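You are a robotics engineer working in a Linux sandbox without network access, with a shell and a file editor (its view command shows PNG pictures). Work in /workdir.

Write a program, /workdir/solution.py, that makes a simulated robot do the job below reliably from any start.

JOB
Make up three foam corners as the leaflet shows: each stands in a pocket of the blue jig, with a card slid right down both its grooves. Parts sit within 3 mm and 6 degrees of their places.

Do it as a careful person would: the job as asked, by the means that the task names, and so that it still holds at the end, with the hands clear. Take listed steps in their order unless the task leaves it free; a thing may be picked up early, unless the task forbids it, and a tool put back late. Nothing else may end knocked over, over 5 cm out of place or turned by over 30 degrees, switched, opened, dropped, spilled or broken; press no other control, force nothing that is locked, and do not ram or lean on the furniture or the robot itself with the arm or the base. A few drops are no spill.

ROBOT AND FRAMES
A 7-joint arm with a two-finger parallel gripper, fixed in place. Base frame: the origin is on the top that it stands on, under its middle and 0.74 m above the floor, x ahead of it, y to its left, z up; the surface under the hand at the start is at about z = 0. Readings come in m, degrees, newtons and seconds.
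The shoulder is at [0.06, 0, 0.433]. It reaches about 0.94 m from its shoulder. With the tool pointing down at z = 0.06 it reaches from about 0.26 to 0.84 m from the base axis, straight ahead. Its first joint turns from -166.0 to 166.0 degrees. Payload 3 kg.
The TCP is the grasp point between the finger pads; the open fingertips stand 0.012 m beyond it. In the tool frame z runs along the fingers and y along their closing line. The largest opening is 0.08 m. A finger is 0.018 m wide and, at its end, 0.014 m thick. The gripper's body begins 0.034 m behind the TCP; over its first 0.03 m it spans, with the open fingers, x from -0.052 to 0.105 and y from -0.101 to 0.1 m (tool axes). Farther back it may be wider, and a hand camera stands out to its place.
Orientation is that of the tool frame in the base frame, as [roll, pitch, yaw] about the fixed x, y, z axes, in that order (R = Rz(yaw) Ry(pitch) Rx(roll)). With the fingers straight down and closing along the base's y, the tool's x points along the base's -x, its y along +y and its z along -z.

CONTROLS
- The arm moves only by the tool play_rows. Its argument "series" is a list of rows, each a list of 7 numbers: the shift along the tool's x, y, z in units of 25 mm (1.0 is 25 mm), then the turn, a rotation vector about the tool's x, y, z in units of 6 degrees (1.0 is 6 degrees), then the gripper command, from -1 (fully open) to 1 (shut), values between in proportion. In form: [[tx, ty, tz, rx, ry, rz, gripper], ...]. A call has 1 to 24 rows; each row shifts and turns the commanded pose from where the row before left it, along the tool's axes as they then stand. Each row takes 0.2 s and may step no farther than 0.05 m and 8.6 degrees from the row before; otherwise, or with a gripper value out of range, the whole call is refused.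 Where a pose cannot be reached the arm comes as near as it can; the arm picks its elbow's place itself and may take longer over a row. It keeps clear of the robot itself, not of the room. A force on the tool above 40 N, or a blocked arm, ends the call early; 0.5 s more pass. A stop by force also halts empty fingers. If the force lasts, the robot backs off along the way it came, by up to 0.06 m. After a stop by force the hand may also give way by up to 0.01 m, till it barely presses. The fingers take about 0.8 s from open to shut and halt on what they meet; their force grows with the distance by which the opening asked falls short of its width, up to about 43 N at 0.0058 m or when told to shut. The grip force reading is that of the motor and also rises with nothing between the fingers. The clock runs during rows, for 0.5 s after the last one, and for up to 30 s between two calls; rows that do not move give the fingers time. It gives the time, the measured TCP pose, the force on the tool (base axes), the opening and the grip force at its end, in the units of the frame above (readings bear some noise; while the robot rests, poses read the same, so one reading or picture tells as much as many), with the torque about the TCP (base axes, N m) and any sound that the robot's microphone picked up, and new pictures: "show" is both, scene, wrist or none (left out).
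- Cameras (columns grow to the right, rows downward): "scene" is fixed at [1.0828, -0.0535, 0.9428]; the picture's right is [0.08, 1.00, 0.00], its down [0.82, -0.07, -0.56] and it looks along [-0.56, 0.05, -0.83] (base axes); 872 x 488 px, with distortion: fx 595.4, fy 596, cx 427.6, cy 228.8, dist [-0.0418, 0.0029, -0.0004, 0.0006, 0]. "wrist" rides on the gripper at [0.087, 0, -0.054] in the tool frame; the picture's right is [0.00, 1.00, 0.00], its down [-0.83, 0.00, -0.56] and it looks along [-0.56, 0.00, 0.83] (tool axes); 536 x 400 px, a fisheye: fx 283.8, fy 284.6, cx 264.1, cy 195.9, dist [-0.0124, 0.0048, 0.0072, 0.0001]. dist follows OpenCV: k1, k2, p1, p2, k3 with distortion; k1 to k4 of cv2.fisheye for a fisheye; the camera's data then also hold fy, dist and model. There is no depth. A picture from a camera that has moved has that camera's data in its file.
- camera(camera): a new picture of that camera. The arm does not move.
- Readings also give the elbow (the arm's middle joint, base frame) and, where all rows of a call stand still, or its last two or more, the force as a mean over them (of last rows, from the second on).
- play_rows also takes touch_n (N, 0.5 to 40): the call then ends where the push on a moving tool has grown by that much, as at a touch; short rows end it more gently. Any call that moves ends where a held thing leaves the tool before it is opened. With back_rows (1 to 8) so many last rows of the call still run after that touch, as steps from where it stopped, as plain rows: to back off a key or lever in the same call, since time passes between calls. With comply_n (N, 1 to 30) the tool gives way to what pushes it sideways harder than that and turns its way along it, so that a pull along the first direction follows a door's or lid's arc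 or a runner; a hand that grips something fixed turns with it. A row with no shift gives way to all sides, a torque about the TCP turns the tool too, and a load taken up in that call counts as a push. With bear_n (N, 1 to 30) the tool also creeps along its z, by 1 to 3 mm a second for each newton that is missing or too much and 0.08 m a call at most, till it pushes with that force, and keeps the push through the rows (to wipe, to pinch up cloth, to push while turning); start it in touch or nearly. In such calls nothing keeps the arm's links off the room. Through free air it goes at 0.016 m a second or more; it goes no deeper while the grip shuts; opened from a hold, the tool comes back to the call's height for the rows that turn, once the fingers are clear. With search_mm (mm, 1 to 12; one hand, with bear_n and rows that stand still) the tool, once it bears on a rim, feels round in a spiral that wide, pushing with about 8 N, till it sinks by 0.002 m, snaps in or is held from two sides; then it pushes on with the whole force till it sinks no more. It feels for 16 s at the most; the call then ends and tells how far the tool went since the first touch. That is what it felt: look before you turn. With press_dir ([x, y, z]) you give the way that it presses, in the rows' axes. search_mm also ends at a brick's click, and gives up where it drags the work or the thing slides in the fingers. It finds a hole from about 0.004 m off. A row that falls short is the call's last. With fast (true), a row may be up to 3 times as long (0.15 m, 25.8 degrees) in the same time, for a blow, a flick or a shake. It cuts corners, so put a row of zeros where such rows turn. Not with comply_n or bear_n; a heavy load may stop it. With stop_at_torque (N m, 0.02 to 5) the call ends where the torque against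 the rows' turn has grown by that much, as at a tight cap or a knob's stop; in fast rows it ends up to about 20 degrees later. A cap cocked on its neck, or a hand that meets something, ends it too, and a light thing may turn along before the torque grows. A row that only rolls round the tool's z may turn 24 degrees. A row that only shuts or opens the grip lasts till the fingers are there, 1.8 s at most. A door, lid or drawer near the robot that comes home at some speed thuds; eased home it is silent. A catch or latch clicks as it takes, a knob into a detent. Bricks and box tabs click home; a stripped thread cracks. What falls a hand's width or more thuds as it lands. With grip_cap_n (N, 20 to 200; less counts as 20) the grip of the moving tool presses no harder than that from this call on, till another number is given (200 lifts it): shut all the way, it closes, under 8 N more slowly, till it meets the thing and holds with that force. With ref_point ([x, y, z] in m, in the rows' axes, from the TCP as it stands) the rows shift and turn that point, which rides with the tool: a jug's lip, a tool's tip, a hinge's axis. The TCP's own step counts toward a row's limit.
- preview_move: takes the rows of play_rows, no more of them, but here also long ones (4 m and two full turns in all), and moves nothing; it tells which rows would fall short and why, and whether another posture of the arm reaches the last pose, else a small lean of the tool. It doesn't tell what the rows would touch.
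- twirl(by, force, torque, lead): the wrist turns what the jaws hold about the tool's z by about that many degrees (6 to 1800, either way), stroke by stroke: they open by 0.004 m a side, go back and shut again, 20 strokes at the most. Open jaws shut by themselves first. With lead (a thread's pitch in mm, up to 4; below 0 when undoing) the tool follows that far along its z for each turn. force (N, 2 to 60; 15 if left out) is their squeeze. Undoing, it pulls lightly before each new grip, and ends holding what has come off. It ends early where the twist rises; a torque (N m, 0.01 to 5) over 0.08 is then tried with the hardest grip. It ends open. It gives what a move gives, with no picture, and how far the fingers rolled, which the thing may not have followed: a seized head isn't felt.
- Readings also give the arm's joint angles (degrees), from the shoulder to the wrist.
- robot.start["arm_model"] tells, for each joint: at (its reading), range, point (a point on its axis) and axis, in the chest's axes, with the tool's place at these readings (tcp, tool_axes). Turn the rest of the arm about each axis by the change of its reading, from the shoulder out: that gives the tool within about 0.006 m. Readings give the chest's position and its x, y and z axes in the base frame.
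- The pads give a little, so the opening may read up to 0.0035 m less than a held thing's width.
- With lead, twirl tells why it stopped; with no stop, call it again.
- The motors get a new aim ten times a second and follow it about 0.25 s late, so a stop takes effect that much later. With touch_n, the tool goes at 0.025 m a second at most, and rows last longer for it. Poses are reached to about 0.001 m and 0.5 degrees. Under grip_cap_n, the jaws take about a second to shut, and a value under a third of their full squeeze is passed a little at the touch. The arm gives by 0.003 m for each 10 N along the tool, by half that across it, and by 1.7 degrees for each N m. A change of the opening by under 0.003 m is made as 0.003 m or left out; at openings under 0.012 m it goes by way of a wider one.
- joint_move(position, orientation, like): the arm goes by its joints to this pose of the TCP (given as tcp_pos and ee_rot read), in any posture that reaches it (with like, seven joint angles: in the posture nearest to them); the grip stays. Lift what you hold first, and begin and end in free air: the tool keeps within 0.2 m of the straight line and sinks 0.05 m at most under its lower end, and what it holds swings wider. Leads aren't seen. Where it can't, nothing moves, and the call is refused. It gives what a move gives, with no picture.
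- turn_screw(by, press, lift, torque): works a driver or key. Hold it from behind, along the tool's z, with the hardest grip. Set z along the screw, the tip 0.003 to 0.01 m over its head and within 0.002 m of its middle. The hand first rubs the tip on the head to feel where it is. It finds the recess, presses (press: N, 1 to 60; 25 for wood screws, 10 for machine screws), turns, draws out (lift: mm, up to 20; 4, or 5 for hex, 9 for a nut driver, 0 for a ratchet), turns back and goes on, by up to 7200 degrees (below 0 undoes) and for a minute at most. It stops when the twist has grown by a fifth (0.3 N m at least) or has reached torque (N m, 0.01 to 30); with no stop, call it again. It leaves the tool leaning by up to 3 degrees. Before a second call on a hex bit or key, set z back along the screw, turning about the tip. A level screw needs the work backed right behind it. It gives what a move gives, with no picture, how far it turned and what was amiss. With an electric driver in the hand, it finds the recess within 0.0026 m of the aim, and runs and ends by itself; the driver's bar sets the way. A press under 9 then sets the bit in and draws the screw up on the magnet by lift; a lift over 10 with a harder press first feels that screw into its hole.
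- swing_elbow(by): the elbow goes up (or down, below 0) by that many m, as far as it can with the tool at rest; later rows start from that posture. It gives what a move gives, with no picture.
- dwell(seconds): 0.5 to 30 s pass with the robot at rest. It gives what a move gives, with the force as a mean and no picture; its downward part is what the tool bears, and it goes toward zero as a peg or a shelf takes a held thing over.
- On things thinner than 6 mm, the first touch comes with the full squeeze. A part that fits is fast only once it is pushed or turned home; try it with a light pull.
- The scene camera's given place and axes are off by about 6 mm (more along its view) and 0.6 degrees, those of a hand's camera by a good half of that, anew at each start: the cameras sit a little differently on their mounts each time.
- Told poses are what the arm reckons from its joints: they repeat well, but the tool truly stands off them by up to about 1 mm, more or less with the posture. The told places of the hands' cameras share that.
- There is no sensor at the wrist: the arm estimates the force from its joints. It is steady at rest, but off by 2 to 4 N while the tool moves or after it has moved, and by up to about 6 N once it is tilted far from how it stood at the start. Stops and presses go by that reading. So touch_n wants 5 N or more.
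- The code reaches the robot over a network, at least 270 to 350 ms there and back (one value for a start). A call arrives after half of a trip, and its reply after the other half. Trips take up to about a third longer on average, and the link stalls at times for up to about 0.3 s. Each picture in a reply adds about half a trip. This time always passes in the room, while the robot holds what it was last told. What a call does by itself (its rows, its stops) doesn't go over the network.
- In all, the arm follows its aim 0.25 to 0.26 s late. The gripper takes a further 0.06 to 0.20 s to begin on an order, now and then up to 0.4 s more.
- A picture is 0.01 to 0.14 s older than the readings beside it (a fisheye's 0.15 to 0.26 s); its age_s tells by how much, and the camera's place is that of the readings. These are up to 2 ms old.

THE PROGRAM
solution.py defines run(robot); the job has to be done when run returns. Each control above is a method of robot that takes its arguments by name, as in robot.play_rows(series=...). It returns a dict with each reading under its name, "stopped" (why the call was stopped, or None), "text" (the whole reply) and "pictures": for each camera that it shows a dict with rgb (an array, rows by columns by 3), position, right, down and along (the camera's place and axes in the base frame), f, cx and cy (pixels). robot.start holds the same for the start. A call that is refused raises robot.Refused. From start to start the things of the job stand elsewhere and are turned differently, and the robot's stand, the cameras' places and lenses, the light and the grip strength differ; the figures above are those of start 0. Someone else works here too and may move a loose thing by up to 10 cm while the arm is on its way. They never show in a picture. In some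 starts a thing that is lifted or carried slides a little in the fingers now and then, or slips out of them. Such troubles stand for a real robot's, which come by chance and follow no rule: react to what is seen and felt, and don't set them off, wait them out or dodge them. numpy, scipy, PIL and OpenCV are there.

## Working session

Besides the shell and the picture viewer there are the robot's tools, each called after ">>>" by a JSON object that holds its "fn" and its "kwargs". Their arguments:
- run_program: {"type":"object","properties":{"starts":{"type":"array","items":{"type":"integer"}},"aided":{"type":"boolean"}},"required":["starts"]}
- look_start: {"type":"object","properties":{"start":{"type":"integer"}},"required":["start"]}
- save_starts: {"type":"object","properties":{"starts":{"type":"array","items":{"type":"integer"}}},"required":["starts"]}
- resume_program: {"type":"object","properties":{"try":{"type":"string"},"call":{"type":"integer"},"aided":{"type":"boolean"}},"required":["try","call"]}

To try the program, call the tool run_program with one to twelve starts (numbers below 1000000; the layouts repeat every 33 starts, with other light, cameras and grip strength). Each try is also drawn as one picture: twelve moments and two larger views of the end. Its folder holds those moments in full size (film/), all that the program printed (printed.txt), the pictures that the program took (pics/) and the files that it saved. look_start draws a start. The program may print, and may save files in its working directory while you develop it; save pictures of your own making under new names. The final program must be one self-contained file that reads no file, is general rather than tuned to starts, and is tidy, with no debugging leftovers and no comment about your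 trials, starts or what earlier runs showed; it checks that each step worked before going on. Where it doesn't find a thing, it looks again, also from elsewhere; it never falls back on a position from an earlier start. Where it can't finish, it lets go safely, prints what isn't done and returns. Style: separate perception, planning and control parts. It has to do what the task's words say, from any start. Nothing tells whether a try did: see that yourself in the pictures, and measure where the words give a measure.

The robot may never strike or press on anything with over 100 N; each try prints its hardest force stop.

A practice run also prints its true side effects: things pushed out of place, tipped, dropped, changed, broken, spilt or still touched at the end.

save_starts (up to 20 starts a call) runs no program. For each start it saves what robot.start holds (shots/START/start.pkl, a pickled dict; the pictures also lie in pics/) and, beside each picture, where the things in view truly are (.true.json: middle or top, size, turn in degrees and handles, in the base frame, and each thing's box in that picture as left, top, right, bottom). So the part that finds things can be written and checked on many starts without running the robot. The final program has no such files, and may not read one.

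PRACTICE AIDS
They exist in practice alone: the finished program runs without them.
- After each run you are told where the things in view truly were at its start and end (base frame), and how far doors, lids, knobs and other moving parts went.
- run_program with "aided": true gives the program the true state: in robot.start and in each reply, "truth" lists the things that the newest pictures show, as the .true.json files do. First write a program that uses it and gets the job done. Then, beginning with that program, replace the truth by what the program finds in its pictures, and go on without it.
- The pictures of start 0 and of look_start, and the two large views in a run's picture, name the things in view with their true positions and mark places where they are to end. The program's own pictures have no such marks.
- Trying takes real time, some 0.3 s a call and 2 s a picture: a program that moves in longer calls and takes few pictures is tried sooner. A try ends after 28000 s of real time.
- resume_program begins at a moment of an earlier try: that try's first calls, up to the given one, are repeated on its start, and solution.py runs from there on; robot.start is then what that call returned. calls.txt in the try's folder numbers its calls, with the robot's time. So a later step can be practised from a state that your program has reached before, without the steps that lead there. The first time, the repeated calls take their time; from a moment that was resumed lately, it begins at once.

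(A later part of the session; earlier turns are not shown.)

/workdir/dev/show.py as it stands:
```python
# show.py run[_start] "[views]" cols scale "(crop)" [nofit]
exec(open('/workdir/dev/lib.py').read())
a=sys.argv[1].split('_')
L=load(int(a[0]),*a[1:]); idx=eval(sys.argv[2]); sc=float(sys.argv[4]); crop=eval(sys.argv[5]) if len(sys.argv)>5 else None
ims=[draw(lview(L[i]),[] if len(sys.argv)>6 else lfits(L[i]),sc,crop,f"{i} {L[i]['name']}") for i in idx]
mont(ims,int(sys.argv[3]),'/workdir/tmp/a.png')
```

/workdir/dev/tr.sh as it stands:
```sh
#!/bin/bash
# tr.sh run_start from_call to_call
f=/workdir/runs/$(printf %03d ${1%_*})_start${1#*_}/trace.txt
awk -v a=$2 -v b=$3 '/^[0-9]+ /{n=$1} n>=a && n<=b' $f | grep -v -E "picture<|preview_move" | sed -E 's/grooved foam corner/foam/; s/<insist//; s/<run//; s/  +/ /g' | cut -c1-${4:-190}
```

>>> {"fn": "run_program", "kwargs": {"starts": [1,2,5,7,8,9,10,11,14,15,16,17], "aided": true}}

```text
start 1: the program ran to its end; ended at 1411 s after 821 calls; force stops 0; side effects: none; picture: runs/019_start1/film.png
truly, at the start (base frame, m): corner jig middle [0.388, 0.298, 0.015], turned -55.0 degrees; grooved foam corner middle [0.742, 0.226, 0.056], turned -177.0 degrees; kraft facing card middle [0.117, 0.344, 0.047], turned 180.0 degrees; kraft facing card middle [0.117, 0.285, 0.047], turned 180.0 degrees; grooved foam corner middle [0.616, 0.23, 0.056], turned -89.0 degrees; kraft facing card middle [0.117, 0.234, 0.047], turned 180.0 degrees; kraft facing card middle [0.033, 0.34, 0.047], turned 180.0 degrees; grooved foam corner middle [0.701, 0.424, 0.055], turned 18.0 degrees; kraft facing card middle [0.033, 0.285, 0.047], turned 180.0 degrees; kraft facing card middle [0.033, 0.23,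 0.047], turned 180.0 degrees; card stand middle [0.075, 0.287, 0.012], turned 180.0 degrees
truly, at the end (base frame, m): corner jig middle [0.388, 0.298, 0.015], turned -55.0 degrees; grooved foam corner middle [0.388, 0.293, 0.064], turned -55.0 degrees; kraft facing card middle [0.476, 0.206, 0.073], turned 125.0 degrees; kraft facing card middle [0.413, 0.298, 0.073], turned 125.0 degrees; grooved foam corner middle [0.323, 0.387, 0.064], turned -55.0 degrees; kraft facing card middle [0.301, 0.401, 0.073], turned 35.0 degrees; kraft facing card middle [0.366, 0.307, 0.073], turned 35.0 degrees; grooved foam corner middle [0.451, 0.201, 0.064], turned -55.0 degrees; kraft facing card middle [-0.072, 0.35, 0.001], turned 92.0 degrees; kraft facing card middle [0.35, 0.392, 0.073], turned 125.0 degrees; card stand middle [0.077, 0.284, 0.012], turned -178.0 degrees
147 Setback: the card doesn't go into its groove.
335 Setback: the card doesn't go into its slot.
435 Setback: the fingers found nothing at the slot.
534 Setback: the card doesn't go into its groove.
650 Setback: no card is left in the stand.
821 Not done: the corner in pocket 1 isn't made up; the corner in pocket 2 isn't made up; the corner in pocket 3 i

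start 2: the program ran to its end; ended at 565 s after 276 calls; force stops 0; side effects: none; picture: runs/019_start2/film.png
truly, at the start (base frame, m): corner jig middle [0.421, 0.312, 0.015], turned 93.0 degrees; grooved foam corner middle [0.846, 0.168, 0.056], turned -16.0 degrees; kraft facing card middle [0.167, 0.344, 0.047], turned 180.0 degrees; kraft facing card middle [0.167, 0.285, 0.047], turned 180.0 degrees; grooved foam corner middle [0.655, 0.226, 0.056], turned -91.0 degrees; kraft facing card middle [0.167, 0.234, 0.047], turned 180.0 degrees; kraft facing card middle [0.083, 0.34, 0.047], turned 180.0 degrees; grooved foam corner middle [0.74, 0.416, 0.055], turned -6.0 degrees; kraft facing card middle [0.083, 0.285, 0.047], turned 180.0 degrees; kraft facing card middle [0.083, 0.23, 0.047], turned 180.0 degrees; card stand middle [0.125, 0.287, 0.012], turned 180.0 degrees; corner leaflet middle [0.464, -0.008, 0.133], turned 177.0 degrees
truly, at the end (base frame, m): corner jig middle [0.421, 0.312, 0.015], turned 93.0 degrees; grooved foam corner middle [0.424, 0.317, 0.064], turned 93.0 degrees; kraft facing card middle [0.431, 0.406, 0.073], turned -177.0 degrees; kraft facing card middle [0.436, 0.293, 0.073], turned 2.0 degrees; grooved foam corner middle [0.429, 0.203, 0.064], turned 93.0 degrees; kraft facing card middle [0.441, 0.18, 0.073], turned 3.0 degrees; kraft facing card middle [0.394, 0.438, 0.073], turned 93.0 degrees; grooved foam corner middle [0.418, 0.429, 0.064], turned 93.0 degrees; kraft facing card middle [0.399, 0.326, 0.073], turned 93.0 degrees; kraft facing card middle [0.405, 0.212, 0.073], turned 92.0 degrees; card stand middle [0.126, 0.288, 0.012], turned -178.0 degrees
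276 Done: three corners are made up.

start 5: the program ran to its end; ended at 612 s after 293 calls; force stops 0; side effects: none; picture: runs/019_start5/film.png
truly, at the start (base frame, m): corner jig middle [0.464, 0.358, 0.015], turned 157.0 degrees; grooved foam corner middle [0.858, 0.275, 0.056], turned -176.0 degrees; kraft facing card middle [0.217, 0.394, 0.047], turned 180.0 degrees; kraft facing card middle [0.217, 0.335, 0.047], turned 180.0 degrees; grooved foam corner middle [0.732, 0.277, 0.056], turned -88.0 degrees; kraft facing card middle [0.217, 0.284, 0.047], turned 180.0 degrees; kraft facing card middle [0.133, 0.39, 0.047], turned 180.0 degrees; grooved foam corner middle [0.778, 0.49, 0.054], turned 44.0 degrees; kraft facing card middle [0.133, 0.335, 0.047], turned 180.0 degrees; kraft facing card middle [0.133, 0.28, 0.047], turned 180.0 degrees; corner leaflet middle [0.489, 0.034, 0.133], turned -173.0 degrees
truly, at the end (base frame, m): corner jig middle [0.464, 0.358, 0.015], turned 158.0 degrees; grooved foam corner middle [0.462, 0.361, 0.064], turned 157.0 degrees; kraft facing card middle [0.371, 0.372, 0.094], turned 68.0 degrees; kraft facing card middle [0.487, 0.362, 0.073], turned 68.0 degrees; grooved foam corner middle [0.566, 0.319, 0.064], turned 158.0 degrees; kraft facing card middle [0.593, 0.321, 0.073], turned 68.0 degrees; kraft facing card middle [0.328, 0.359, 0.074], turned 157.0 degrees; grooved foam corner middle [0.348, 0.378, 0.081], turned 157.0 degrees; kraft facing card middle [0.443, 0.343, 0.073], turned 158.0 degrees; kraft facing card middle [0.548, 0.301, 0.073], turned 158.0 degrees; card stand middle [0.175, 0.335, 0.012], turned -179.0 degrees
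293 Done: three corners are made up.

start 7: the program ran to its end; ended at 549 s after 275 calls; force stops 0; side effects: none; picture: runs/019_start7/film.png
truly, at the start (base frame, m): corner jig middle [0.465, 0.337, 0.015], turned -180.0 degrees; grooved foam corner middle [0.852, 0.285, 0.056], turned -175.0 degrees; kraft facing card middle [0.217, 0.392, 0.047], turned 179.0 degrees; kraft facing card middle [0.216, 0.334, 0.047], turned 179.0 degrees; grooved foam corner middle [0.726, 0.284, 0.056], turned -87.0 degrees; kraft facing card middle [0.216, 0.282, 0.047], turned 179.0 degrees; kraft facing card middle [0.133, 0.39, 0.047], turned 179.0 degrees; grooved foam corner middle [0.79, 0.48, 0.055], turned 24.0 degrees; kraft facing card middle [0.132, 0.335, 0.047], turned 179.0 degrees; kraft facing card middle [0.132, 0.28, 0.047], turned 179.0 degrees; card stand middle [0.174, 0.336, 0.012], turned 179.0 degrees
truly, at the end (base frame, m): corner jig middle [0.465, 0.337, 0.015], turned -180.0 degrees; grooved foam corner middle [0.462, 0.34, 0.064], turned -180.0 degrees; kraft facing card middle [0.371, 0.35, 0.073], turned 90.0 degrees; kraft facing card middle [0.486, 0.351, 0.073], turned 90.0 degrees; grooved foam corner middle [0.575, 0.341, 0.064], turned -180.0 degrees; kraft facing card middle [0.598, 0.353, 0.073], turned 90.0 degrees; kraft facing card middle [0.337, 0.315, 0.073], turned -180.0 degrees; grooved foam corner middle [0.347, 0.339, 0.064], turned -180.0 degrees; kraft facing card middle [0.452, 0.316, 0.073], turned 0.0 degrees; kraft facing card middle [0.565, 0.317, 0.073], turned 1.0 degrees; card stand middle [0.175, 0.335, 0.012], turned -179.0 degrees
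275 Done: three corners are made up.

start 8: the program ran to its end; ended at 601 s after 302 calls; force stops 0; side effects: none; picture: runs/019_start8/film.png
truly, at the start (base frame, m): corner jig middle [0.549, -0.054, 0.015], turned -134.0 degrees; grooved foam corner middle [0.759, -0.392, 0.056], turned 123.0 degrees; kraft facing card middle [0.438, 0.127, 0.047], turned 140.0 degrees; kraft facing card middle [0.401, 0.082, 0.047], turned 140.0 degrees; grooved foam corner middle [0.699, -0.282, 0.056], turned -149.0 degrees; kraft facing card middle [0.367, 0.043, 0.047], turned 140.0 degrees; kraft facing card middle [0.372, 0.178, 0.047], turned 140.0 degrees; grooved foam corner middle [0.882, -0.252, 0.057], turned -95.0 degrees; kraft facing card middle [0.337, 0.136, 0.047], turned 140.0 degrees; kraft facing card middle [0.301, 0.094, 0.047], turned 140.0 degrees; card stand middle [0.37, 0.11, 0.012], turned 140.0 degrees; corner leaflet middle [0.317, -0.32, 0.133], turned 127.0 degrees
truly, at the end (base frame, m): corner jig middle [0.549, -0.054, 0.015], turned -134.0 degrees; grooved foam corner middle [0.544, -0.055, 0.064], turned -134.0 degrees; kraft facing card middle [0.474, -0.111, 0.073], turned -45.0 degrees; kraft facing card middle [0.553, -0.03, 0.073], turned -44.0 degrees; grooved foam corner middle [0.623, 0.028, 0.064], turned -134.0 degrees; kraft facing card middle [0.632, 0.053, 0.073], turned 136.0 degrees; kraft facing card middle [0.475, -0.159, 0.073], turned 46.0 degrees; grooved foam corner middle [0.466, -0.136, 0.064], turned -134.0 degrees; kraft facing card middle [0.553, -0.079, 0.073], turned 46.0 degrees; kraft facing card middle [0.633, 0.005, 0.073], turned 46.0 degrees; card stand middle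 [0.37, 0.111, 0.012], turned 140.0 degrees
246 Setback DROP card [489. 187. 105.]
255 Setback: stopped in row 3: the held thing left the tool; the commanded pose is now the measured one.
302 Done: three corners are made up.

start 9: the program ran to its end; ended at 572 s after 289 calls; force stops 0; side effects: none; picture: runs/019_start9/film.png
truly, at the start (base frame, m): corner jig middle [0.387, 0.333, 0.015], turned 92.0 degrees; grooved foam corner middle [0.784, 0.264, 0.056], turned 168.0 degrees; kraft facing card middle [0.167, 0.394, 0.047], turned 180.0 degrees; kraft facing card middle [0.167, 0.335, 0.047], turned 180.0 degrees; grooved foam corner middle [0.663, 0.301, 0.056], turned -104.0 degrees; kraft facing card middle [0.167, 0.284, 0.047], turned 180.0 degrees; kraft facing card middle [0.083, 0.39, 0.047], turned 180.0 degrees; grooved foam corner middle [0.8, 0.471, 0.054], turned -18.0 degrees; kraft facing card middle [0.083, 0.335, 0.047], turned 180.0 degrees; kraft facing card middle [0.083, 0.28, 0.047], turned 180.0 degrees; card stand middle [0.125, 0.337, 0.012], turned 180.0 degrees; corner leaflet middle [0.397, 0.002, 0.133], turned 175.0 degrees; corner board middle [0.741, 0.341, 0.003], turned 164.0 degrees
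truly, at the end (base frame, m): corner jig middle [0.387, 0.333, 0.015], turned 92.0 degrees; grooved foam corner middle [0.389, 0.338, 0.064], turned 92.0 degrees; kraft facing card middle [0.398, 0.426, 0.073], turned -178.0 degrees; kraft facing card middle [0.401, 0.315, 0.073], turned 1.0 degrees; grooved foam corner middle [0.394, 0.223, 0.064], turned 91.0 degrees; kraft facing card middle [0.406, 0.2, 0.073], turned 1.0 degrees; kraft facing card middle [0.363, 0.459, 0.073], turned 92.0 degrees; grooved foam corner middle [0.387, 0.45, 0.064], turned 92.0 degrees; kraft facing card middle [0.365, 0.348, 0.073], turned 92.0 degrees; kraft facing card middle [0.37, 0.233, 0.073], turned 92.0 degrees; card stand middle [0.127, 0.335, 0.012], turned -178.0 degrees
289 Done: three corners are made up.

start 10: the program ran to its end; ended at 529 s after 267 calls; force stops 0; side effects: none; picture: runs/019_start10/film.png
truly, at the start (base frame, m): corner jig middle [0.417, 0.36, 0.015], turned -65.0 degrees; grooved foam corner middle [0.758, 0.275, 0.056], turned -176.0 degrees; kraft facing card middle [0.114, 0.397, 0.047], turned -174.0 degrees; kraft facing card middle [0.121, 0.339, 0.047], turned -174.0 degrees; grooved foam corner middle [0.632, 0.277, 0.056], turned -88.0 degrees; kraft facing card middle [0.127, 0.288, 0.047], turned -174.0 degrees; kraft facing card middle [0.031, 0.385, 0.047], turned -174.0 degrees; grooved foam corner middle [0.674, 0.45, 0.058], turned -48.0 degrees; kraft facing card middle [0.037, 0.33, 0.047], turned -174.0 degrees; kraft facing card middle [0.043, 0.275, 0.047], turned -174.0 degrees; corner leaflet middle [0.401, 0.062, 0.133], turned -179.0 degrees; card stand middle [0.079, 0.336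, 0.012], turned -174.0 degrees; corner board middle [0.695, 0.337, 0.003], turned 180.0 degrees
truly, at the end (base frame, m): corner jig middle [0.417, 0.36, 0.015], turned -65.0 degrees; grooved foam corner middle [0.415, 0.356, 0.064], turned -64.0 degrees; kraft facing card middle [0.443, 0.27, 0.073], turned 26.0 degrees; kraft facing card middle [0.394, 0.372, 0.073], turned 26.0 degrees; grooved foam corner middle [0.367, 0.458, 0.064], turned -64.0 degrees; kraft facing card middle [0.346, 0.474, 0.073], turned 26.0 degrees; kraft facing card middle [0.489, 0.255, 0.073], turned 116.0 degrees; grooved foam corner middle [0.463, 0.254, 0.064], turned -64.0 degrees; kraft facing card middle [0.441, 0.357, 0.073], turned 117.0 degrees; kraft facing card middle [0.392, 0.459, 0.073], turned 117.0 degrees; card stand middle [0.081, 0.337, 0.012], turned -172.0 degrees
267 Done: three corners are made up.

start 11: the program ran to its end; ended at 519 s after 268 calls; force stops 0; side effects: none; picture: runs/019_start11/film.png
truly, at the start (base frame, m): corner jig middle [0.447, 0.365, 0.015], turned 73.0 degrees; grooved foam corner middle [0.837, 0.265, 0.056], turned 166.0 degrees; kraft facing card middle [0.228, 0.391, 0.047], turned 161.0 degrees; kraft facing card middle [0.209, 0.336, 0.047], turned 161.0 degrees; grooved foam corner middle [0.718, 0.306, 0.056], turned -106.0 degrees; kraft facing card middle [0.192, 0.287, 0.047], turned 161.0 degrees; kraft facing card middle [0.148, 0.415, 0.047], turned 161.0 degrees; grooved foam corner middle [0.817, 0.404, 0.056], turned 75.0 degrees; kraft facing card middle [0.13, 0.363, 0.047], turned 161.0 degrees; kraft facing card middle [0.112, 0.311, 0.047], turned 161.0 degrees;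 card stand middle [0.17, 0.351, 0.012], turned 161.0 degrees; corner leaflet middle [0.528, 0.023, 0.133], turned 169.0 degrees
truly, at the end (base frame, m): corner jig middle [0.447, 0.365, 0.015], turned 73.0 degrees; grooved foam corner middle [0.451, 0.369, 0.064], turned 73.0 degrees; kraft facing card middle [0.464, 0.493, 0.073], turned 73.0 degrees; kraft facing card middle [0.431, 0.385, 0.073], turned 73.0 degrees; grooved foam corner middle [0.418, 0.259, 0.064], turned 73.0 degrees; kraft facing card middle [0.399, 0.276, 0.073], turned 73.0 degrees; kraft facing card middle [0.486, 0.45, 0.073], turned 163.0 degrees; grooved foam corner middle [0.483, 0.476, 0.064], turned 73.0 degrees; kraft facing card middle [0.454, 0.343, 0.073], turned 164.0 degrees; kraft facing card middle [0.421, 0.233, 0.073], turned 163.0 degrees; card stand middle [0.17, 0.351, 0.012], turned 160.0 degrees
268 Done: three corners are made up.

start 14: the program ran to its end; ended at 3142 s after 1016 calls; force stops 0; side effects: fc card3 is still touched; fc card6 is still touched; picture: runs/019_start14/film.png
truly, at the start (base frame, m): corner jig middle [0.429, 0.357, 0.015], turned 140.0 degrees; grooved foam corner middle [0.87, 0.263, 0.056], turned 119.0 degrees; kraft facing card middle [0.167, 0.394, 0.047], turned 180.0 degrees; kraft facing card middle [0.167, 0.335, 0.047], turned 180.0 degrees; grooved foam corner middle [0.682, 0.277, 0.056], turned -88.0 degrees; kraft facing card middle [0.167, 0.284, 0.047], turned 180.0 degrees; kraft facing card middle [0.083, 0.39, 0.047], turned 180.0 degrees; grooved foam corner middle [0.745, 0.401, 0.056], turned 93.0 degrees; kraft facing card middle [0.083, 0.335, 0.047], turned 180.0 degrees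; kraft facing card middle [0.083, 0.28, 0.047], turned 180.0 degrees; card stand middle [0.125, 0.337, 0.012], turned 180.0 degrees; corner leaflet middle [0.426, 0.001, 0.133], turned -166.0 degrees
truly, at the end (base frame, m): corner jig middle [0.429, 0.357, 0.015], turned 140.0 degrees; grooved foam corner middle [0.87, 0.263, 0.056], turned 119.0 degrees; kraft facing card middle [-0.022, 0.394, 0.002], turned -91.0 degrees; grooved foam corner middle [0.455, 0.224, 0.065], turned 160.0 degrees; kraft facing card middle [0.526, 0.381, 0.387], turned 39.0 degrees; kraft facing card middle [-0.017, 0.465, 0.001], turned -94.0 degrees; grooved foam corner middle [0.745, 0.401, 0.056], turned 93.0 degrees; kraft facing card middle [-0.019, 0.416, 0.001], turned -94.0 degrees; kraft facing card middle [0.536, 0.387, 0.385], turned 39.0 degrees
69 Setback DROP card [209. 335. 225.]
77 Setback LIES kraft facing [0.159, 0.338, 0.046] 175.0 12 [0.006, 0.086]
77 Setback: stopped in row 4: the held thing left the tool; the commanded pose is now the measured one.
91 Setback: the card stand wasn't where it had been.
124 Setback: the corner wasn't where it had been.
180 Setback: the card stand is nowhere to be seen.
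482 Setback: the corner wasn't where it had been.
558 Setback: the card stand is nowhere to be seen.
1016 Not done: the corner in pocket 1 isn't made up; the corner in pocket 2 isn't made up; the corner in pocket 3 i

start 15: the program ran to its end; ended at 3292 s after 1203 calls; force stops 0; side effects: fc rack tipped; fc card4 is still touched; fc card5 is still touched; picture: runs/019_start15/film.png
truly, at the start (base frame, m): corner jig middle [0.422, 0.354, 0.015], turned -58.0 degrees; grooved foam corner middle [0.846, 0.27, 0.056], turned 177.0 degrees; kraft facing card middle [0.217, 0.394, 0.047], turned 180.0 degrees; kraft facing card middle [0.217, 0.335, 0.047], turned 180.0 degrees; grooved foam corner middle [0.721, 0.287, 0.056], turned -95.0 degrees; kraft facing card middle [0.217, 0.284, 0.047], turned 180.0 degrees; kraft facing card middle [0.133, 0.39, 0.047], turned 180.0 degrees; grooved foam corner middle [0.799, 0.402, 0.056], turned 86.0 degrees; kraft facing card middle [0.133, 0.335, 0.047], turned 180.0 degrees; kraft facing card middle [0.133, 0.28, 0.047], turned 180.0 degrees; card stand middle [0.175, 0.337, 0.012], turned 180.0 degrees
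truly, at the end (base frame, m): corner jig middle [0.422, 0.354, 0.015], turned -58.0 degrees; grooved foam corner middle [0.416, 0.346, 0.074], turned -61.0 degrees; grooved foam corner middle [0.361, 0.447, 0.068], turned 77.0 degrees; kraft facing card middle [0.335, 0.416, 0.049], turned 122.0 degrees; kraft facing card middle [0.538, 0.366, 0.386], turned 38.0 degrees; grooved foam corner middle [0.799, 0.402, 0.056], turned 86.0 degrees; kraft facing card middle [0.534, 0.364, 0.376], turned 38.0 degrees; kraft facing card middle [0.272, 0.413, 0.061], turned 37.0 degrees
114 Setback DROP card [138. 396. 178.]
123 Setback LIES kraft facing [0.136, 0.413, 0.042] -179.0 31 [0.006, 0.077]
123 Setback: stopped in row 4: the held thing left the tool; the commanded pose is now the measured one.
138 Setback: the fingers found nothing at the slot.
187 Setback: the card doesn't go into its groove.
272 Setback: the corner wasn't where it had been.
309 Setback: the fingers found nothing at the slot.
358 Setback: the jig is nowhere to be seen.
469 Setback: the card stand is nowhere to be seen.
633 Setback: the jig is nowhere to be seen.
888 Setback: the card stand is nowhere to be seen.
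1203 Not done: the corner in pocket 1 isn't made up; the corner in pocket 2 isn't made up; the corner in pocket 3 i

start 16: the program ran to its end; ended at 648 s after 316 calls; force stops 0; side effects: none; picture: runs/019_start16/film.png
truly, at the start (base frame, m): corner jig middle [0.492, 0.356, 0.015], turned 100.0 degrees; grooved foam corner middle [0.882, 0.234, 0.056], turned -115.0 degrees; kraft facing card middle [0.217, 0.394, 0.047], turned 180.0 degrees; kraft facing card middle [0.217, 0.335, 0.047], turned 180.0 degrees; grooved foam corner middle [0.737, 0.296, 0.056], turned -88.0 degrees; kraft facing card middle [0.217, 0.284, 0.047], turned 180.0 degrees; kraft facing card middle [0.133, 0.39, 0.047], turned 180.0 degrees; grooved foam corner middle [0.78, 0.492, 0.053], turned 110.0 degrees; kraft facing card middle [0.133, 0.335, 0.047], turned 180.0 degrees; kraft facing card middle [0.133, 0.28, 0.047], turned 180.0 degrees; card stand middle [0.175, 0.337, 0.012], turned 180.0 degrees
truly, at the end (base frame, m): corner jig middle [0.492, 0.356, 0.015], turned 100.0 degrees; grooved foam corner middle [0.495, 0.36, 0.064], turned 100.0 degrees; kraft facing card middle [0.491, 0.45, 0.073], turned 10.0 degrees; kraft facing card middle [0.509, 0.339, 0.073], turned 9.0 degrees; grooved foam corner middle [0.515, 0.248, 0.064], turned 100.0 degrees; kraft facing card middle [0.53, 0.227, 0.073], turned 10.0 degrees; kraft facing card middle [0.45, 0.478, 0.073], turned 101.0 degrees; grooved foam corner middle [0.475, 0.472, 0.064], turned 100.0 degrees; kraft facing card middle [0.469, 0.366, 0.073], turned 100.0 degrees; kraft facing card middle [0.49, 0.254, 0.073], turned 100.0 degrees; card stand middle [0.175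, 0.338, 0.012], turned -180.0 degrees
129 Setback: the arm fell short.
316 Done: three corners are made up.

start 17: the program ran to its end; ended at 611 s after 304 calls; force stops 0; side effects: none; picture: runs/019_start17/film.png
truly, at the start (base frame, m): corner jig middle [0.465, 0.337, 0.015], turned -180.0 degrees; grooved foam corner middle [0.88, 0.249, 0.056], turned -111.0 degrees; kraft facing card middle [0.217, 0.394, 0.047], turned 180.0 degrees; kraft facing card middle [0.217, 0.335, 0.047], turned 180.0 degrees; grooved foam corner middle [0.732, 0.277, 0.056], turned -88.0 degrees; kraft facing card middle [0.217, 0.284, 0.047], turned 180.0 degrees; kraft facing card middle [0.133, 0.39, 0.047], turned 180.0 degrees; grooved foam corner middle [0.778, 0.466, 0.056], turned -48.0 degrees; kraft facing card middle [0.133, 0.335, 0.047], turned 180.0 degrees; kraft facing card middle [0.133, 0.28, 0.047], turned 180.0 degrees; card stand middle [0.175, 0.337, 0.012], turned 180.0 degrees
truly, at the end (base frame, m): corner jig middle [0.465, 0.337, 0.015], turned -180.0 degrees; grooved foam corner middle [0.348, 0.34, 0.064], turned -180.0 degrees; kraft facing card middle [0.372, 0.352, 0.073], turned 90.0 degrees; kraft facing card middle [0.487, 0.353, 0.073], turned 90.0 degrees; grooved foam corner middle [0.575, 0.341, 0.064], turned -180.0 degrees; kraft facing card middle [0.599, 0.353, 0.073], turned 90.0 degrees; kraft facing card middle [0.338, 0.317, 0.073], turned -180.0 degrees; grooved foam corner middle [0.462, 0.341, 0.064], turned -180.0 degrees; kraft facing card middle [0.452, 0.317, 0.073], turned 0.0 degrees; kraft facing card middle [0.565, 0.318, 0.073], turned 0.0 degrees; card stand middle [0.175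, 0.337, 0.012], turned -178.0 degrees
304 Done: three corners are made up.
```

```bash
cd /workdir && dev/tr.sh 19_5 268 293 215
```

```text
268 553s move<travel<look_at n24 p[431.3 380.6 189.5] r[-176.7, 2.3, -172.5] w46.1 F[0.7, 0.4, 0.1] q[ 51 21 -5 131 -5 28 44] 
269 555s move<travel<look_at n8 p[428.6 399.4 189.9] r[-179.9, 5.9, 130.5] w46.1 F[0.9, -0.1, 0.0] q[ 64 24 -16 128 1 30 99] 
 VIEW 57 wrist
 locate corner jig (464.8 357.9 0.0 y157.6 t0.0) merit 0.99 moved [-1.2 -1.9 0. ] [0. 0. 0.1] err [ 0.9 -0.1 0. ] -0.4
 locate foam (462.2 361.2 14.0 y157.7 t0.0) merit 0.86 moved [-0.6 -0.9 -0. ] [0. 0. 0.2] err [0.2 0.2 0. ] 0.7
 OFFSET 1 [ 0.6 1. -0. ] [0. 0. 0.] {0: -1, 1: -2}
271 559s move<travel<look_at n6 p[313.6 428.9 190.3] r[-179.8, 5.9, 153.3] w46.1 F[-0.7, -0.7, -1.2] q[ 71 18 -10 138 -6 25 94] 
 VIEW 58 wrist
 locate corner jig (465.1 358.2 -0.2 y157.7 t0.0) merit 0.77 moved [-0.1 -0.4 -0.2] [-0. 0. 0.] err [ 1.1 0.2 -0.2] -0.3
 locate foam (358.5 405.7 13.7 y158.0 t0.1) merit 0.88 moved [-0.1 0.1 0. ] [ 0. 0. -0.] err [ 0.5 -0.3 -0.3] 0.0
 OFFSET 2 [ 0.6 -0.3 0. ] [0. 0. 0.4] {0: -52, 1: 48}
273 562s open<press_card<advance n2 p[313.9 428.9 190.2] r[-179.7, 5.8, 153.2] w0.0 F[-0.8, -0.8, -1.2] q[ 71 18 -10 138 -6 25 94] 
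274 566s move<travel<press_card n16 p[383.7 408. 184.2] r[179.8, -0.1, -111.7] w0.0 F[0.5, -1.0, 0.3] q[ 40 21 11 133 -9 27 -11] 
275 572s feel<press_card<advance n24 p[383.5 408.3 137.9] r[179.9, -0.1, -111.7] w0.0 F[-0.8, 0.1, 0.1] q[ 43 28 7 131 -9 21 -10] 
276 574s feel<press_card<advance n6 p[383.9 408.5 126.5] r[179.9, -0.1, -111.7] w0.0 F[0.3, 0.0, -0.4] q[ 43 30 7 131 -10 20 -10] 
277 575s move<press_card<advance n1 p[383.7 407.6 156.8] r[180.0, 0.2, -111.8] w0.0 F[0.8, -0.4, 1.2] q[ 42 25 8 132 -9 23 -10] 
278 579s move<travel<look_at n16 p[313.6 428.5 190.1] r[179.9, 6.0, 153.1] w0.0 F[1.0, -0.2, 0.6] q[ 71 18 -10 138 -7 25 94] 
 VIEW 59 wrist
 locate corner jig (465.1 357.9 -0.2 y157.7 t0.0) merit 0.81 moved [-0.1 0.3 -0.2] [0. 0. 0.] err [ 1.1 -0.1 -0.2] 0.7
 locate foam (358.3 405.4 13.7 y158.1 t0.0) merit 0.90 moved [ 0.1 0.4 -0. ] [0. 0. 0.] err [ 0.3 -0.6 -0.3] 0.1
 OFFSET 2 [ 0.7 -0.3 -0. ] [0. 0. 0.4] {0: -52, 1: -1}
280 582s open<grip_at_slot<slide_stand n2 p[313.6 428.6 190.1] r[179.9, 6.0, 153.3] w22.1 F[1.0, -0.2, 0.6] q[ 71 18 -10 138 -7 25 94] 
281 588s move<travel<grip_at_slot n24 p[232.3 431. 190.3] r[-179.7, -1.0, -34.3] w22.1 F[1.4, 0.2, 1.0] q[ 42 15 24 144 -18 24 -64] 
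282 590s move<travel<grip_at_slot n5 p[214.8 430.8 190.5] r[-179.6, -0.1, 1.5] w22.1 F[0.7, 1.1, 1.5] q[ 35 15 32 145 -21 23 -96] 
283 591s travel<grip_at_slot<slide_stand n0 p[215. 430.8 190.4] r[-179.6, 0.0, 1.4] w22.1 F[0.7, 1.0, 1.3] q[ 35 15 32 145 -21 23 -96] out of reach, approached as far as the arm can: row 1
 VIEW 60 wrist
 locate card stand (174.7 375.0 -0.3 y1.3 t0.0) merit 0.72 moved [-0. -0.2 -0.3] [ 0. 0. -0.1] err [-0.3 -0. -0.3] 0.3
285 594s move<grip_at_slot<slide_stand n4 p[215.8 430.9 52.1] r[-180.0, 0.1, 1.4] w22.1 F[1.6, -1.1, 0.5] q[ 54 38 9 135 -41 9 -80] 
286 596s feel<grip_at_slot<slide_stand n8 p[215.3 430.8 21.8] r[-180.0, 0.1, 1.4] w22.1 F[1.0, -1.3, 0.0] q[ 57 44 6 132 -42 6 -78] 
287 598s pinch<take<grip_at_slot n2 p[215.1 430.4 21.4] r[-180.0, 0.1, 1.3] w16.3 F[0.1, -1.8, 0.1] q[ 57 44 6 132 -42 6 -78] 
288 600s move<slide_stand<put_stand_back n6 p[214.9 391. 21.4] r[-179.9, 0.0, 1.3] w16.3 F[1.0, 0.8, -0.5] q[ 60 42 0 138 -46 0 -76] 
289 602s open<release<slide_stand n2 p[214.9 391. 21.4] r[-180.0, 0.1, 1.4] w22.4 F[0.5, 0.4, -0.2] q[ 60 42 0 138 -46 0 -76] 
290 603s move<release<slide_stand n3 p[214.8 390.7 66.8] r[-180.0, 0.0, 1.3] w22.4 F[0.3, 0.4, 0.0] q[ 53 34 7 143 -44 5 -79] 
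291 608s move<travel<look_at n24 p[176.2 341.2 319.7] r[-179.9, -4.3, -109.3] w22.4 F[1.4, -0.3, 1.0] q[ 19 -33 55 156 33 55 -25] 
292 611s travel<look_at<put_stand_back n0 p[176.5 341.5 319.9] r[-179.9, -4.3, -109.0] w22.4 F[0.7, -0.7, -0.2] q[ 59 -21 13 158 6 48 -4] out of reach, approached as far as the arm can: row 1
 VIEW 61 wrist
 locate card stand (176.1 335.4 -0.3 y1.3 t0.0) merit 0.88 moved [ 1.5 -0.2 -0.3] [-0. -0. -0.] err [ 1.1 0.4 -0.3] 0.3
Done: three corners are made up.
```

View /workdir/runs/019_start5/film.png

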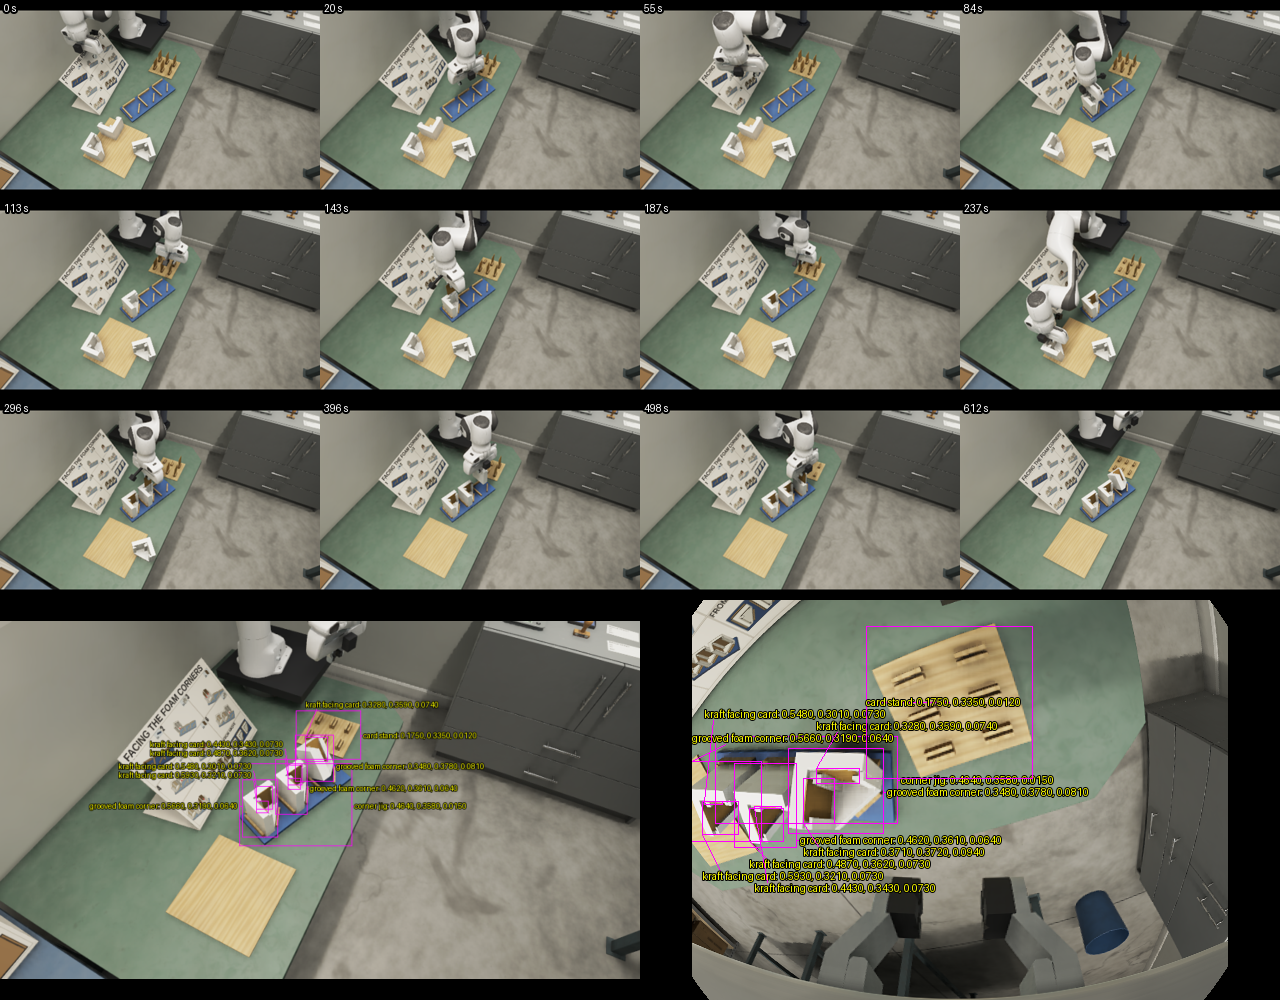

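```bash
cd /workdir && dev/tr.sh 19_1 112 135 200
```

```text
 VIEW 28 wrist
 locate card stand (76.4 385.8 -0.2 y1.6 t0.0) merit 0.67 moved [ 0.3 -0.6 -0.2] [ 0. -0. -0.1] err [ 0.4 0.8 -0.2] 0.6
113 235s move<grip_at_slot<pick_card n2 p[ 34.6 385. 115.1] r[-180.0, 0.0, 1.7] w22.4 F[0.3, -0.3, 0.1] q[ 77 22 9 154 -34 6 -62] 
114 238s feel<grip_at_slot<pick_card n9 p[ 34. 384.7 79.8] r[-180.0, 0.0, 1.7] w22.4 F[-0.3, -0.1, -0.1] q[ 84 29 1 150 -38 1 -58] 
115 239s pinch<take<grip_at_slot n2 p[ 34.1 384.7 79.9] r[-180.0, 0.0, 1.7] w1.4 F[-0.3, 0.0, 0.1] q[ 84 29 1 150 -38 1 -58] 
116 241s move<pick_card<face_wall n3 p[ 34.4 384.5 105. ] r[-180.0, 0.0, 1.7] w1.4 F[-0.1, -0.2, -1.0] q[ 79 24 7 153 -36 5 -60] 
117 242s move<pick_card<face_wall n4 p[ 32.9 404.7 177.7] r[179.9, 0.0, 1.7] w1.4 F[0.7, -0.4, -1.0] q[ 62 11 28 154 -18 17 -75] 
118 246s move<travel<face_wall n13 p[347.2 387.5 213.5] r[-179.8, 0.0, -55.5] w1.4 F[0.6, -0.2, 0.2] q[ 42 12 11 141 -5 27 -67] 
119 247s move<line_up<face_wall n1 p[347. 387.5 213.9] r[-179.8, 0.0, -55.4] w1.4 F[0.6, -0.2, 0.1] q[ 42 12 11 141 -5 27 -67] 
 VIEW 29 wrist
 held card moved [10.3 1.8 -1.9] [0. 0. 0.] err [ 8.4 -7.9 -2.1] -0.4
 locate foam (323.6 385.9 14.1 y-55.0 t0.1) merit 0.86 moved [ 0.3 -0. 0.2] [0. 0.1 0.3] err [ 0.6 -0.2 0.1] -0.0
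121 250s move<line_up<face_wall n1 p[339.9 394.9 197.2] r[-179.9, 0.0, -55.0] w1.4 F[0.6, -0.9, 0.2] q[ 43 15 11 140 -7 25 -65] 
 VIEW 30 wrist
 held card moved [13.9 4. -2.3] [0. 0. 0.] err [12.3 -9.4 -2. ] -0.0
 locate foam (323.7 386.1 13.9 y-55.0 t0.1) merit 0.88 moved [-0.1 0.2 -0.2] [0. 0. 0.] err [ 0.6 -0. -0.1] -0.0
123 252s move<face_wall<advance n1 p[335.7 397. 194.4] r[-179.9, 0.0, -55.1] w1.4 F[0.8, -0.4, -0.2] q[ 43 15 11 141 -7 24 -65] 
124 254s feel<face_wall<advance n5 p[336.3 397.6 187.3] r[-179.8, 0.3, -55.0] w1.4 F[0.0, 0.2, 4.1] q[ 43 16 11 140 -7 23 -65] 
125 255s move<face_wall<advance n1 p[337.6 398.2 186.9] r[-179.8, 0.3, -55.0] w1.4 F[-0.8, -0.9, 6.1] q[ 43 17 11 140 -7 23 -65] 
126 257s feel<face_wall<advance n9 p[338.5 398.3 186.3] r[180.0, 0.2, -55.0] w1.4 F[0.8, -0.1, 1.8] q[ 43 17 11 140 -8 24 -65] STOP stopped in row 6: the force on the tool changed by as much as was as
127 258s feel<face_wall<advance n1 p[337.3 397.8 188.1] r[180.0, 0.1, -55.0] w1.4 F[0.3, -0.4, -0.6] q[ 43 16 11 140 -8 24 -65] 
128 260s feel<face_wall<advance n11 p[338.1 398.5 186. ] r[-179.9, 0.2, -55.0] w1.4 F[0.7, 0.3, 1.7] q[ 43 17 11 140 -8 23 -64] STOP stopped in row 6: the force on the tool changed by as much as was a
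129 262s move<face_wall<advance n1 p[336.7 397.3 193.6] r[179.9, -0.3, -55.0] w1.4 F[-0.3, -0.1, -1.1] q[ 43 16 11 140 -8 25 -64] 
130 263s move<line_up<face_wall n1 p[336.1 397. 196.5] r[179.9, -0.3, -55.0] w1.4 F[-0.3, -0.2, -1.2] q[ 43 15 11 140 -8 25 -64] 
 VIEW 31 wrist
 held card None err [ 2. -2. -0.6] 0.0
 locate foam (323.5 386.8 13.9 y-54.9 t0.1) merit 0.87 moved [-0.7 0.3 0.1] [-0. -0. 0.1] err [ 0.5 -0.3 -0.1] 0.1
132 265s move<face_wall<advance n1 p[337.1 395.9 194.6] r[-179.9, 0.2, -55.0] w1.4 F[-0.3, 0.2, -0.6] q[ 42 15 12 141 -7 24 -65] 
133 267s feel<face_wall<advance n5 p[337.3 396.1 185.7] r[-179.9, 0.2, -55.0] w1.4 F[-0.4, -0.3, 1.4] q[ 43 17 11 140 -8 23 -65] 
134 268s move<face_wall<advance n1 p[338.3 396.7 185.7] r[-180.0, 0.3, -54.9] w1.4 F[-1.0, -0.2, 2.4] q[ 42 17 11 140 -7 23 -65] 
135 270s feel<face_wall<advance n9 p[338.8 397.3 185.6] r[-179.9, 0.6, -54.9] w1.4 F[-0.2, -0.5, 1.9] q[ 42 17 12 140 -7 23 -65] STOP stopped in row 4: the force on the tool changed by as much as was 
```

```bash
cd /workdir && python3 dev/show.py 19_1 "[29,30,31]" 3 2.6 "(170,60,370,390)" nofit
```

```text
(no output)
```

View /workdir/tmp/a.png

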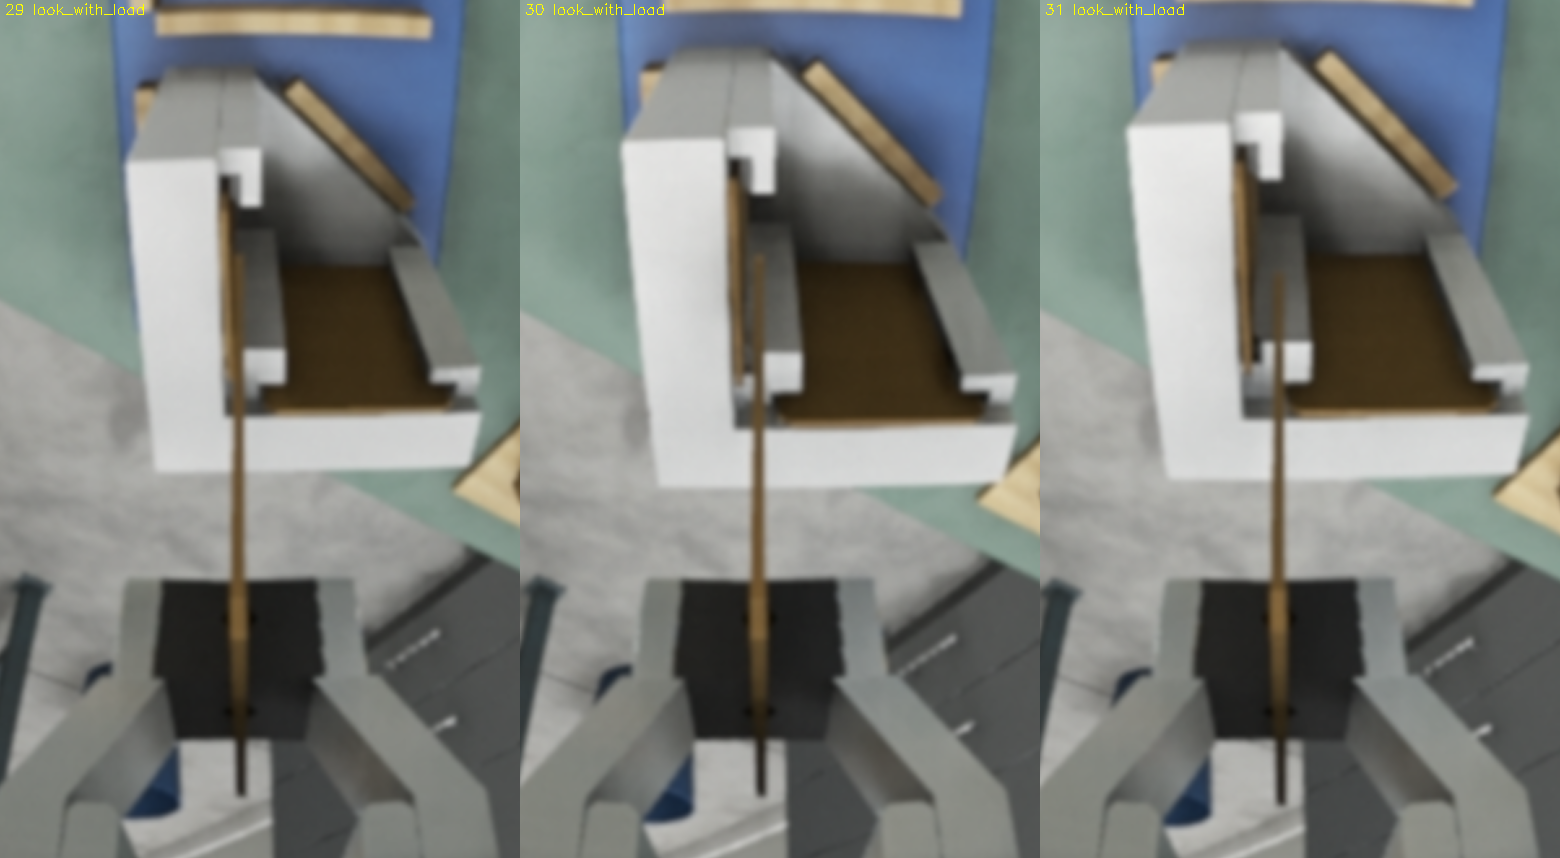

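```bash
cd /workdir && grep -E "OFFSET|VIEW" runs/019_start1/trace.txt | sed -n 14,36p | tr '\n' ' ' | cut -c1-900; python3 dev/show.py 19_1 "[20,21,25,26,27]" 5 1.6 "(170,90,370,340)" nofit; grep -h OFFSET runs/019_*/trace.txt | grep -oE "\{.*\}" | grep -oE ": -?[0-9]+" | sort | uniq -c | sort -rn | tr '\n' ' '
```

```text
   VIEW 13 wrist    OFFSET 0 [ 0.4 -0.3  0.1] [0.  0.  0.5] {}    VIEW 14 wrist    VIEW 15 wrist    VIEW 16 wrist    VIEW 17 wrist    VIEW 18 wrist    VIEW 19 wrist    VIEW 20 wrist    VIEW 21 wrist    OFFSET 0 [ 0.2 -1.   0. ] [ 0.  -0.  -0.1] {0: -9}    VIEW 22 wrist    VIEW 23 wrist    VIEW 24 wrist    VIEW 25 wrist    VIEW 26 wrist    VIEW 27 wrist    OFFSET 0 [ 0.4 -0.9  0. ] [ 0.  -0.  -0.2] {}    VIEW 28 wrist    VIEW 29 wrist    VIEW 30 wrist    VIEW 31 wrist    VIEW 32 wrist 
    101 : -1      26 : -2       7 : -8       7 : -6       6 : 0       5 : -7       4 : -52       2 : -9       1 : 48       1 : -3       1 : -10 
```

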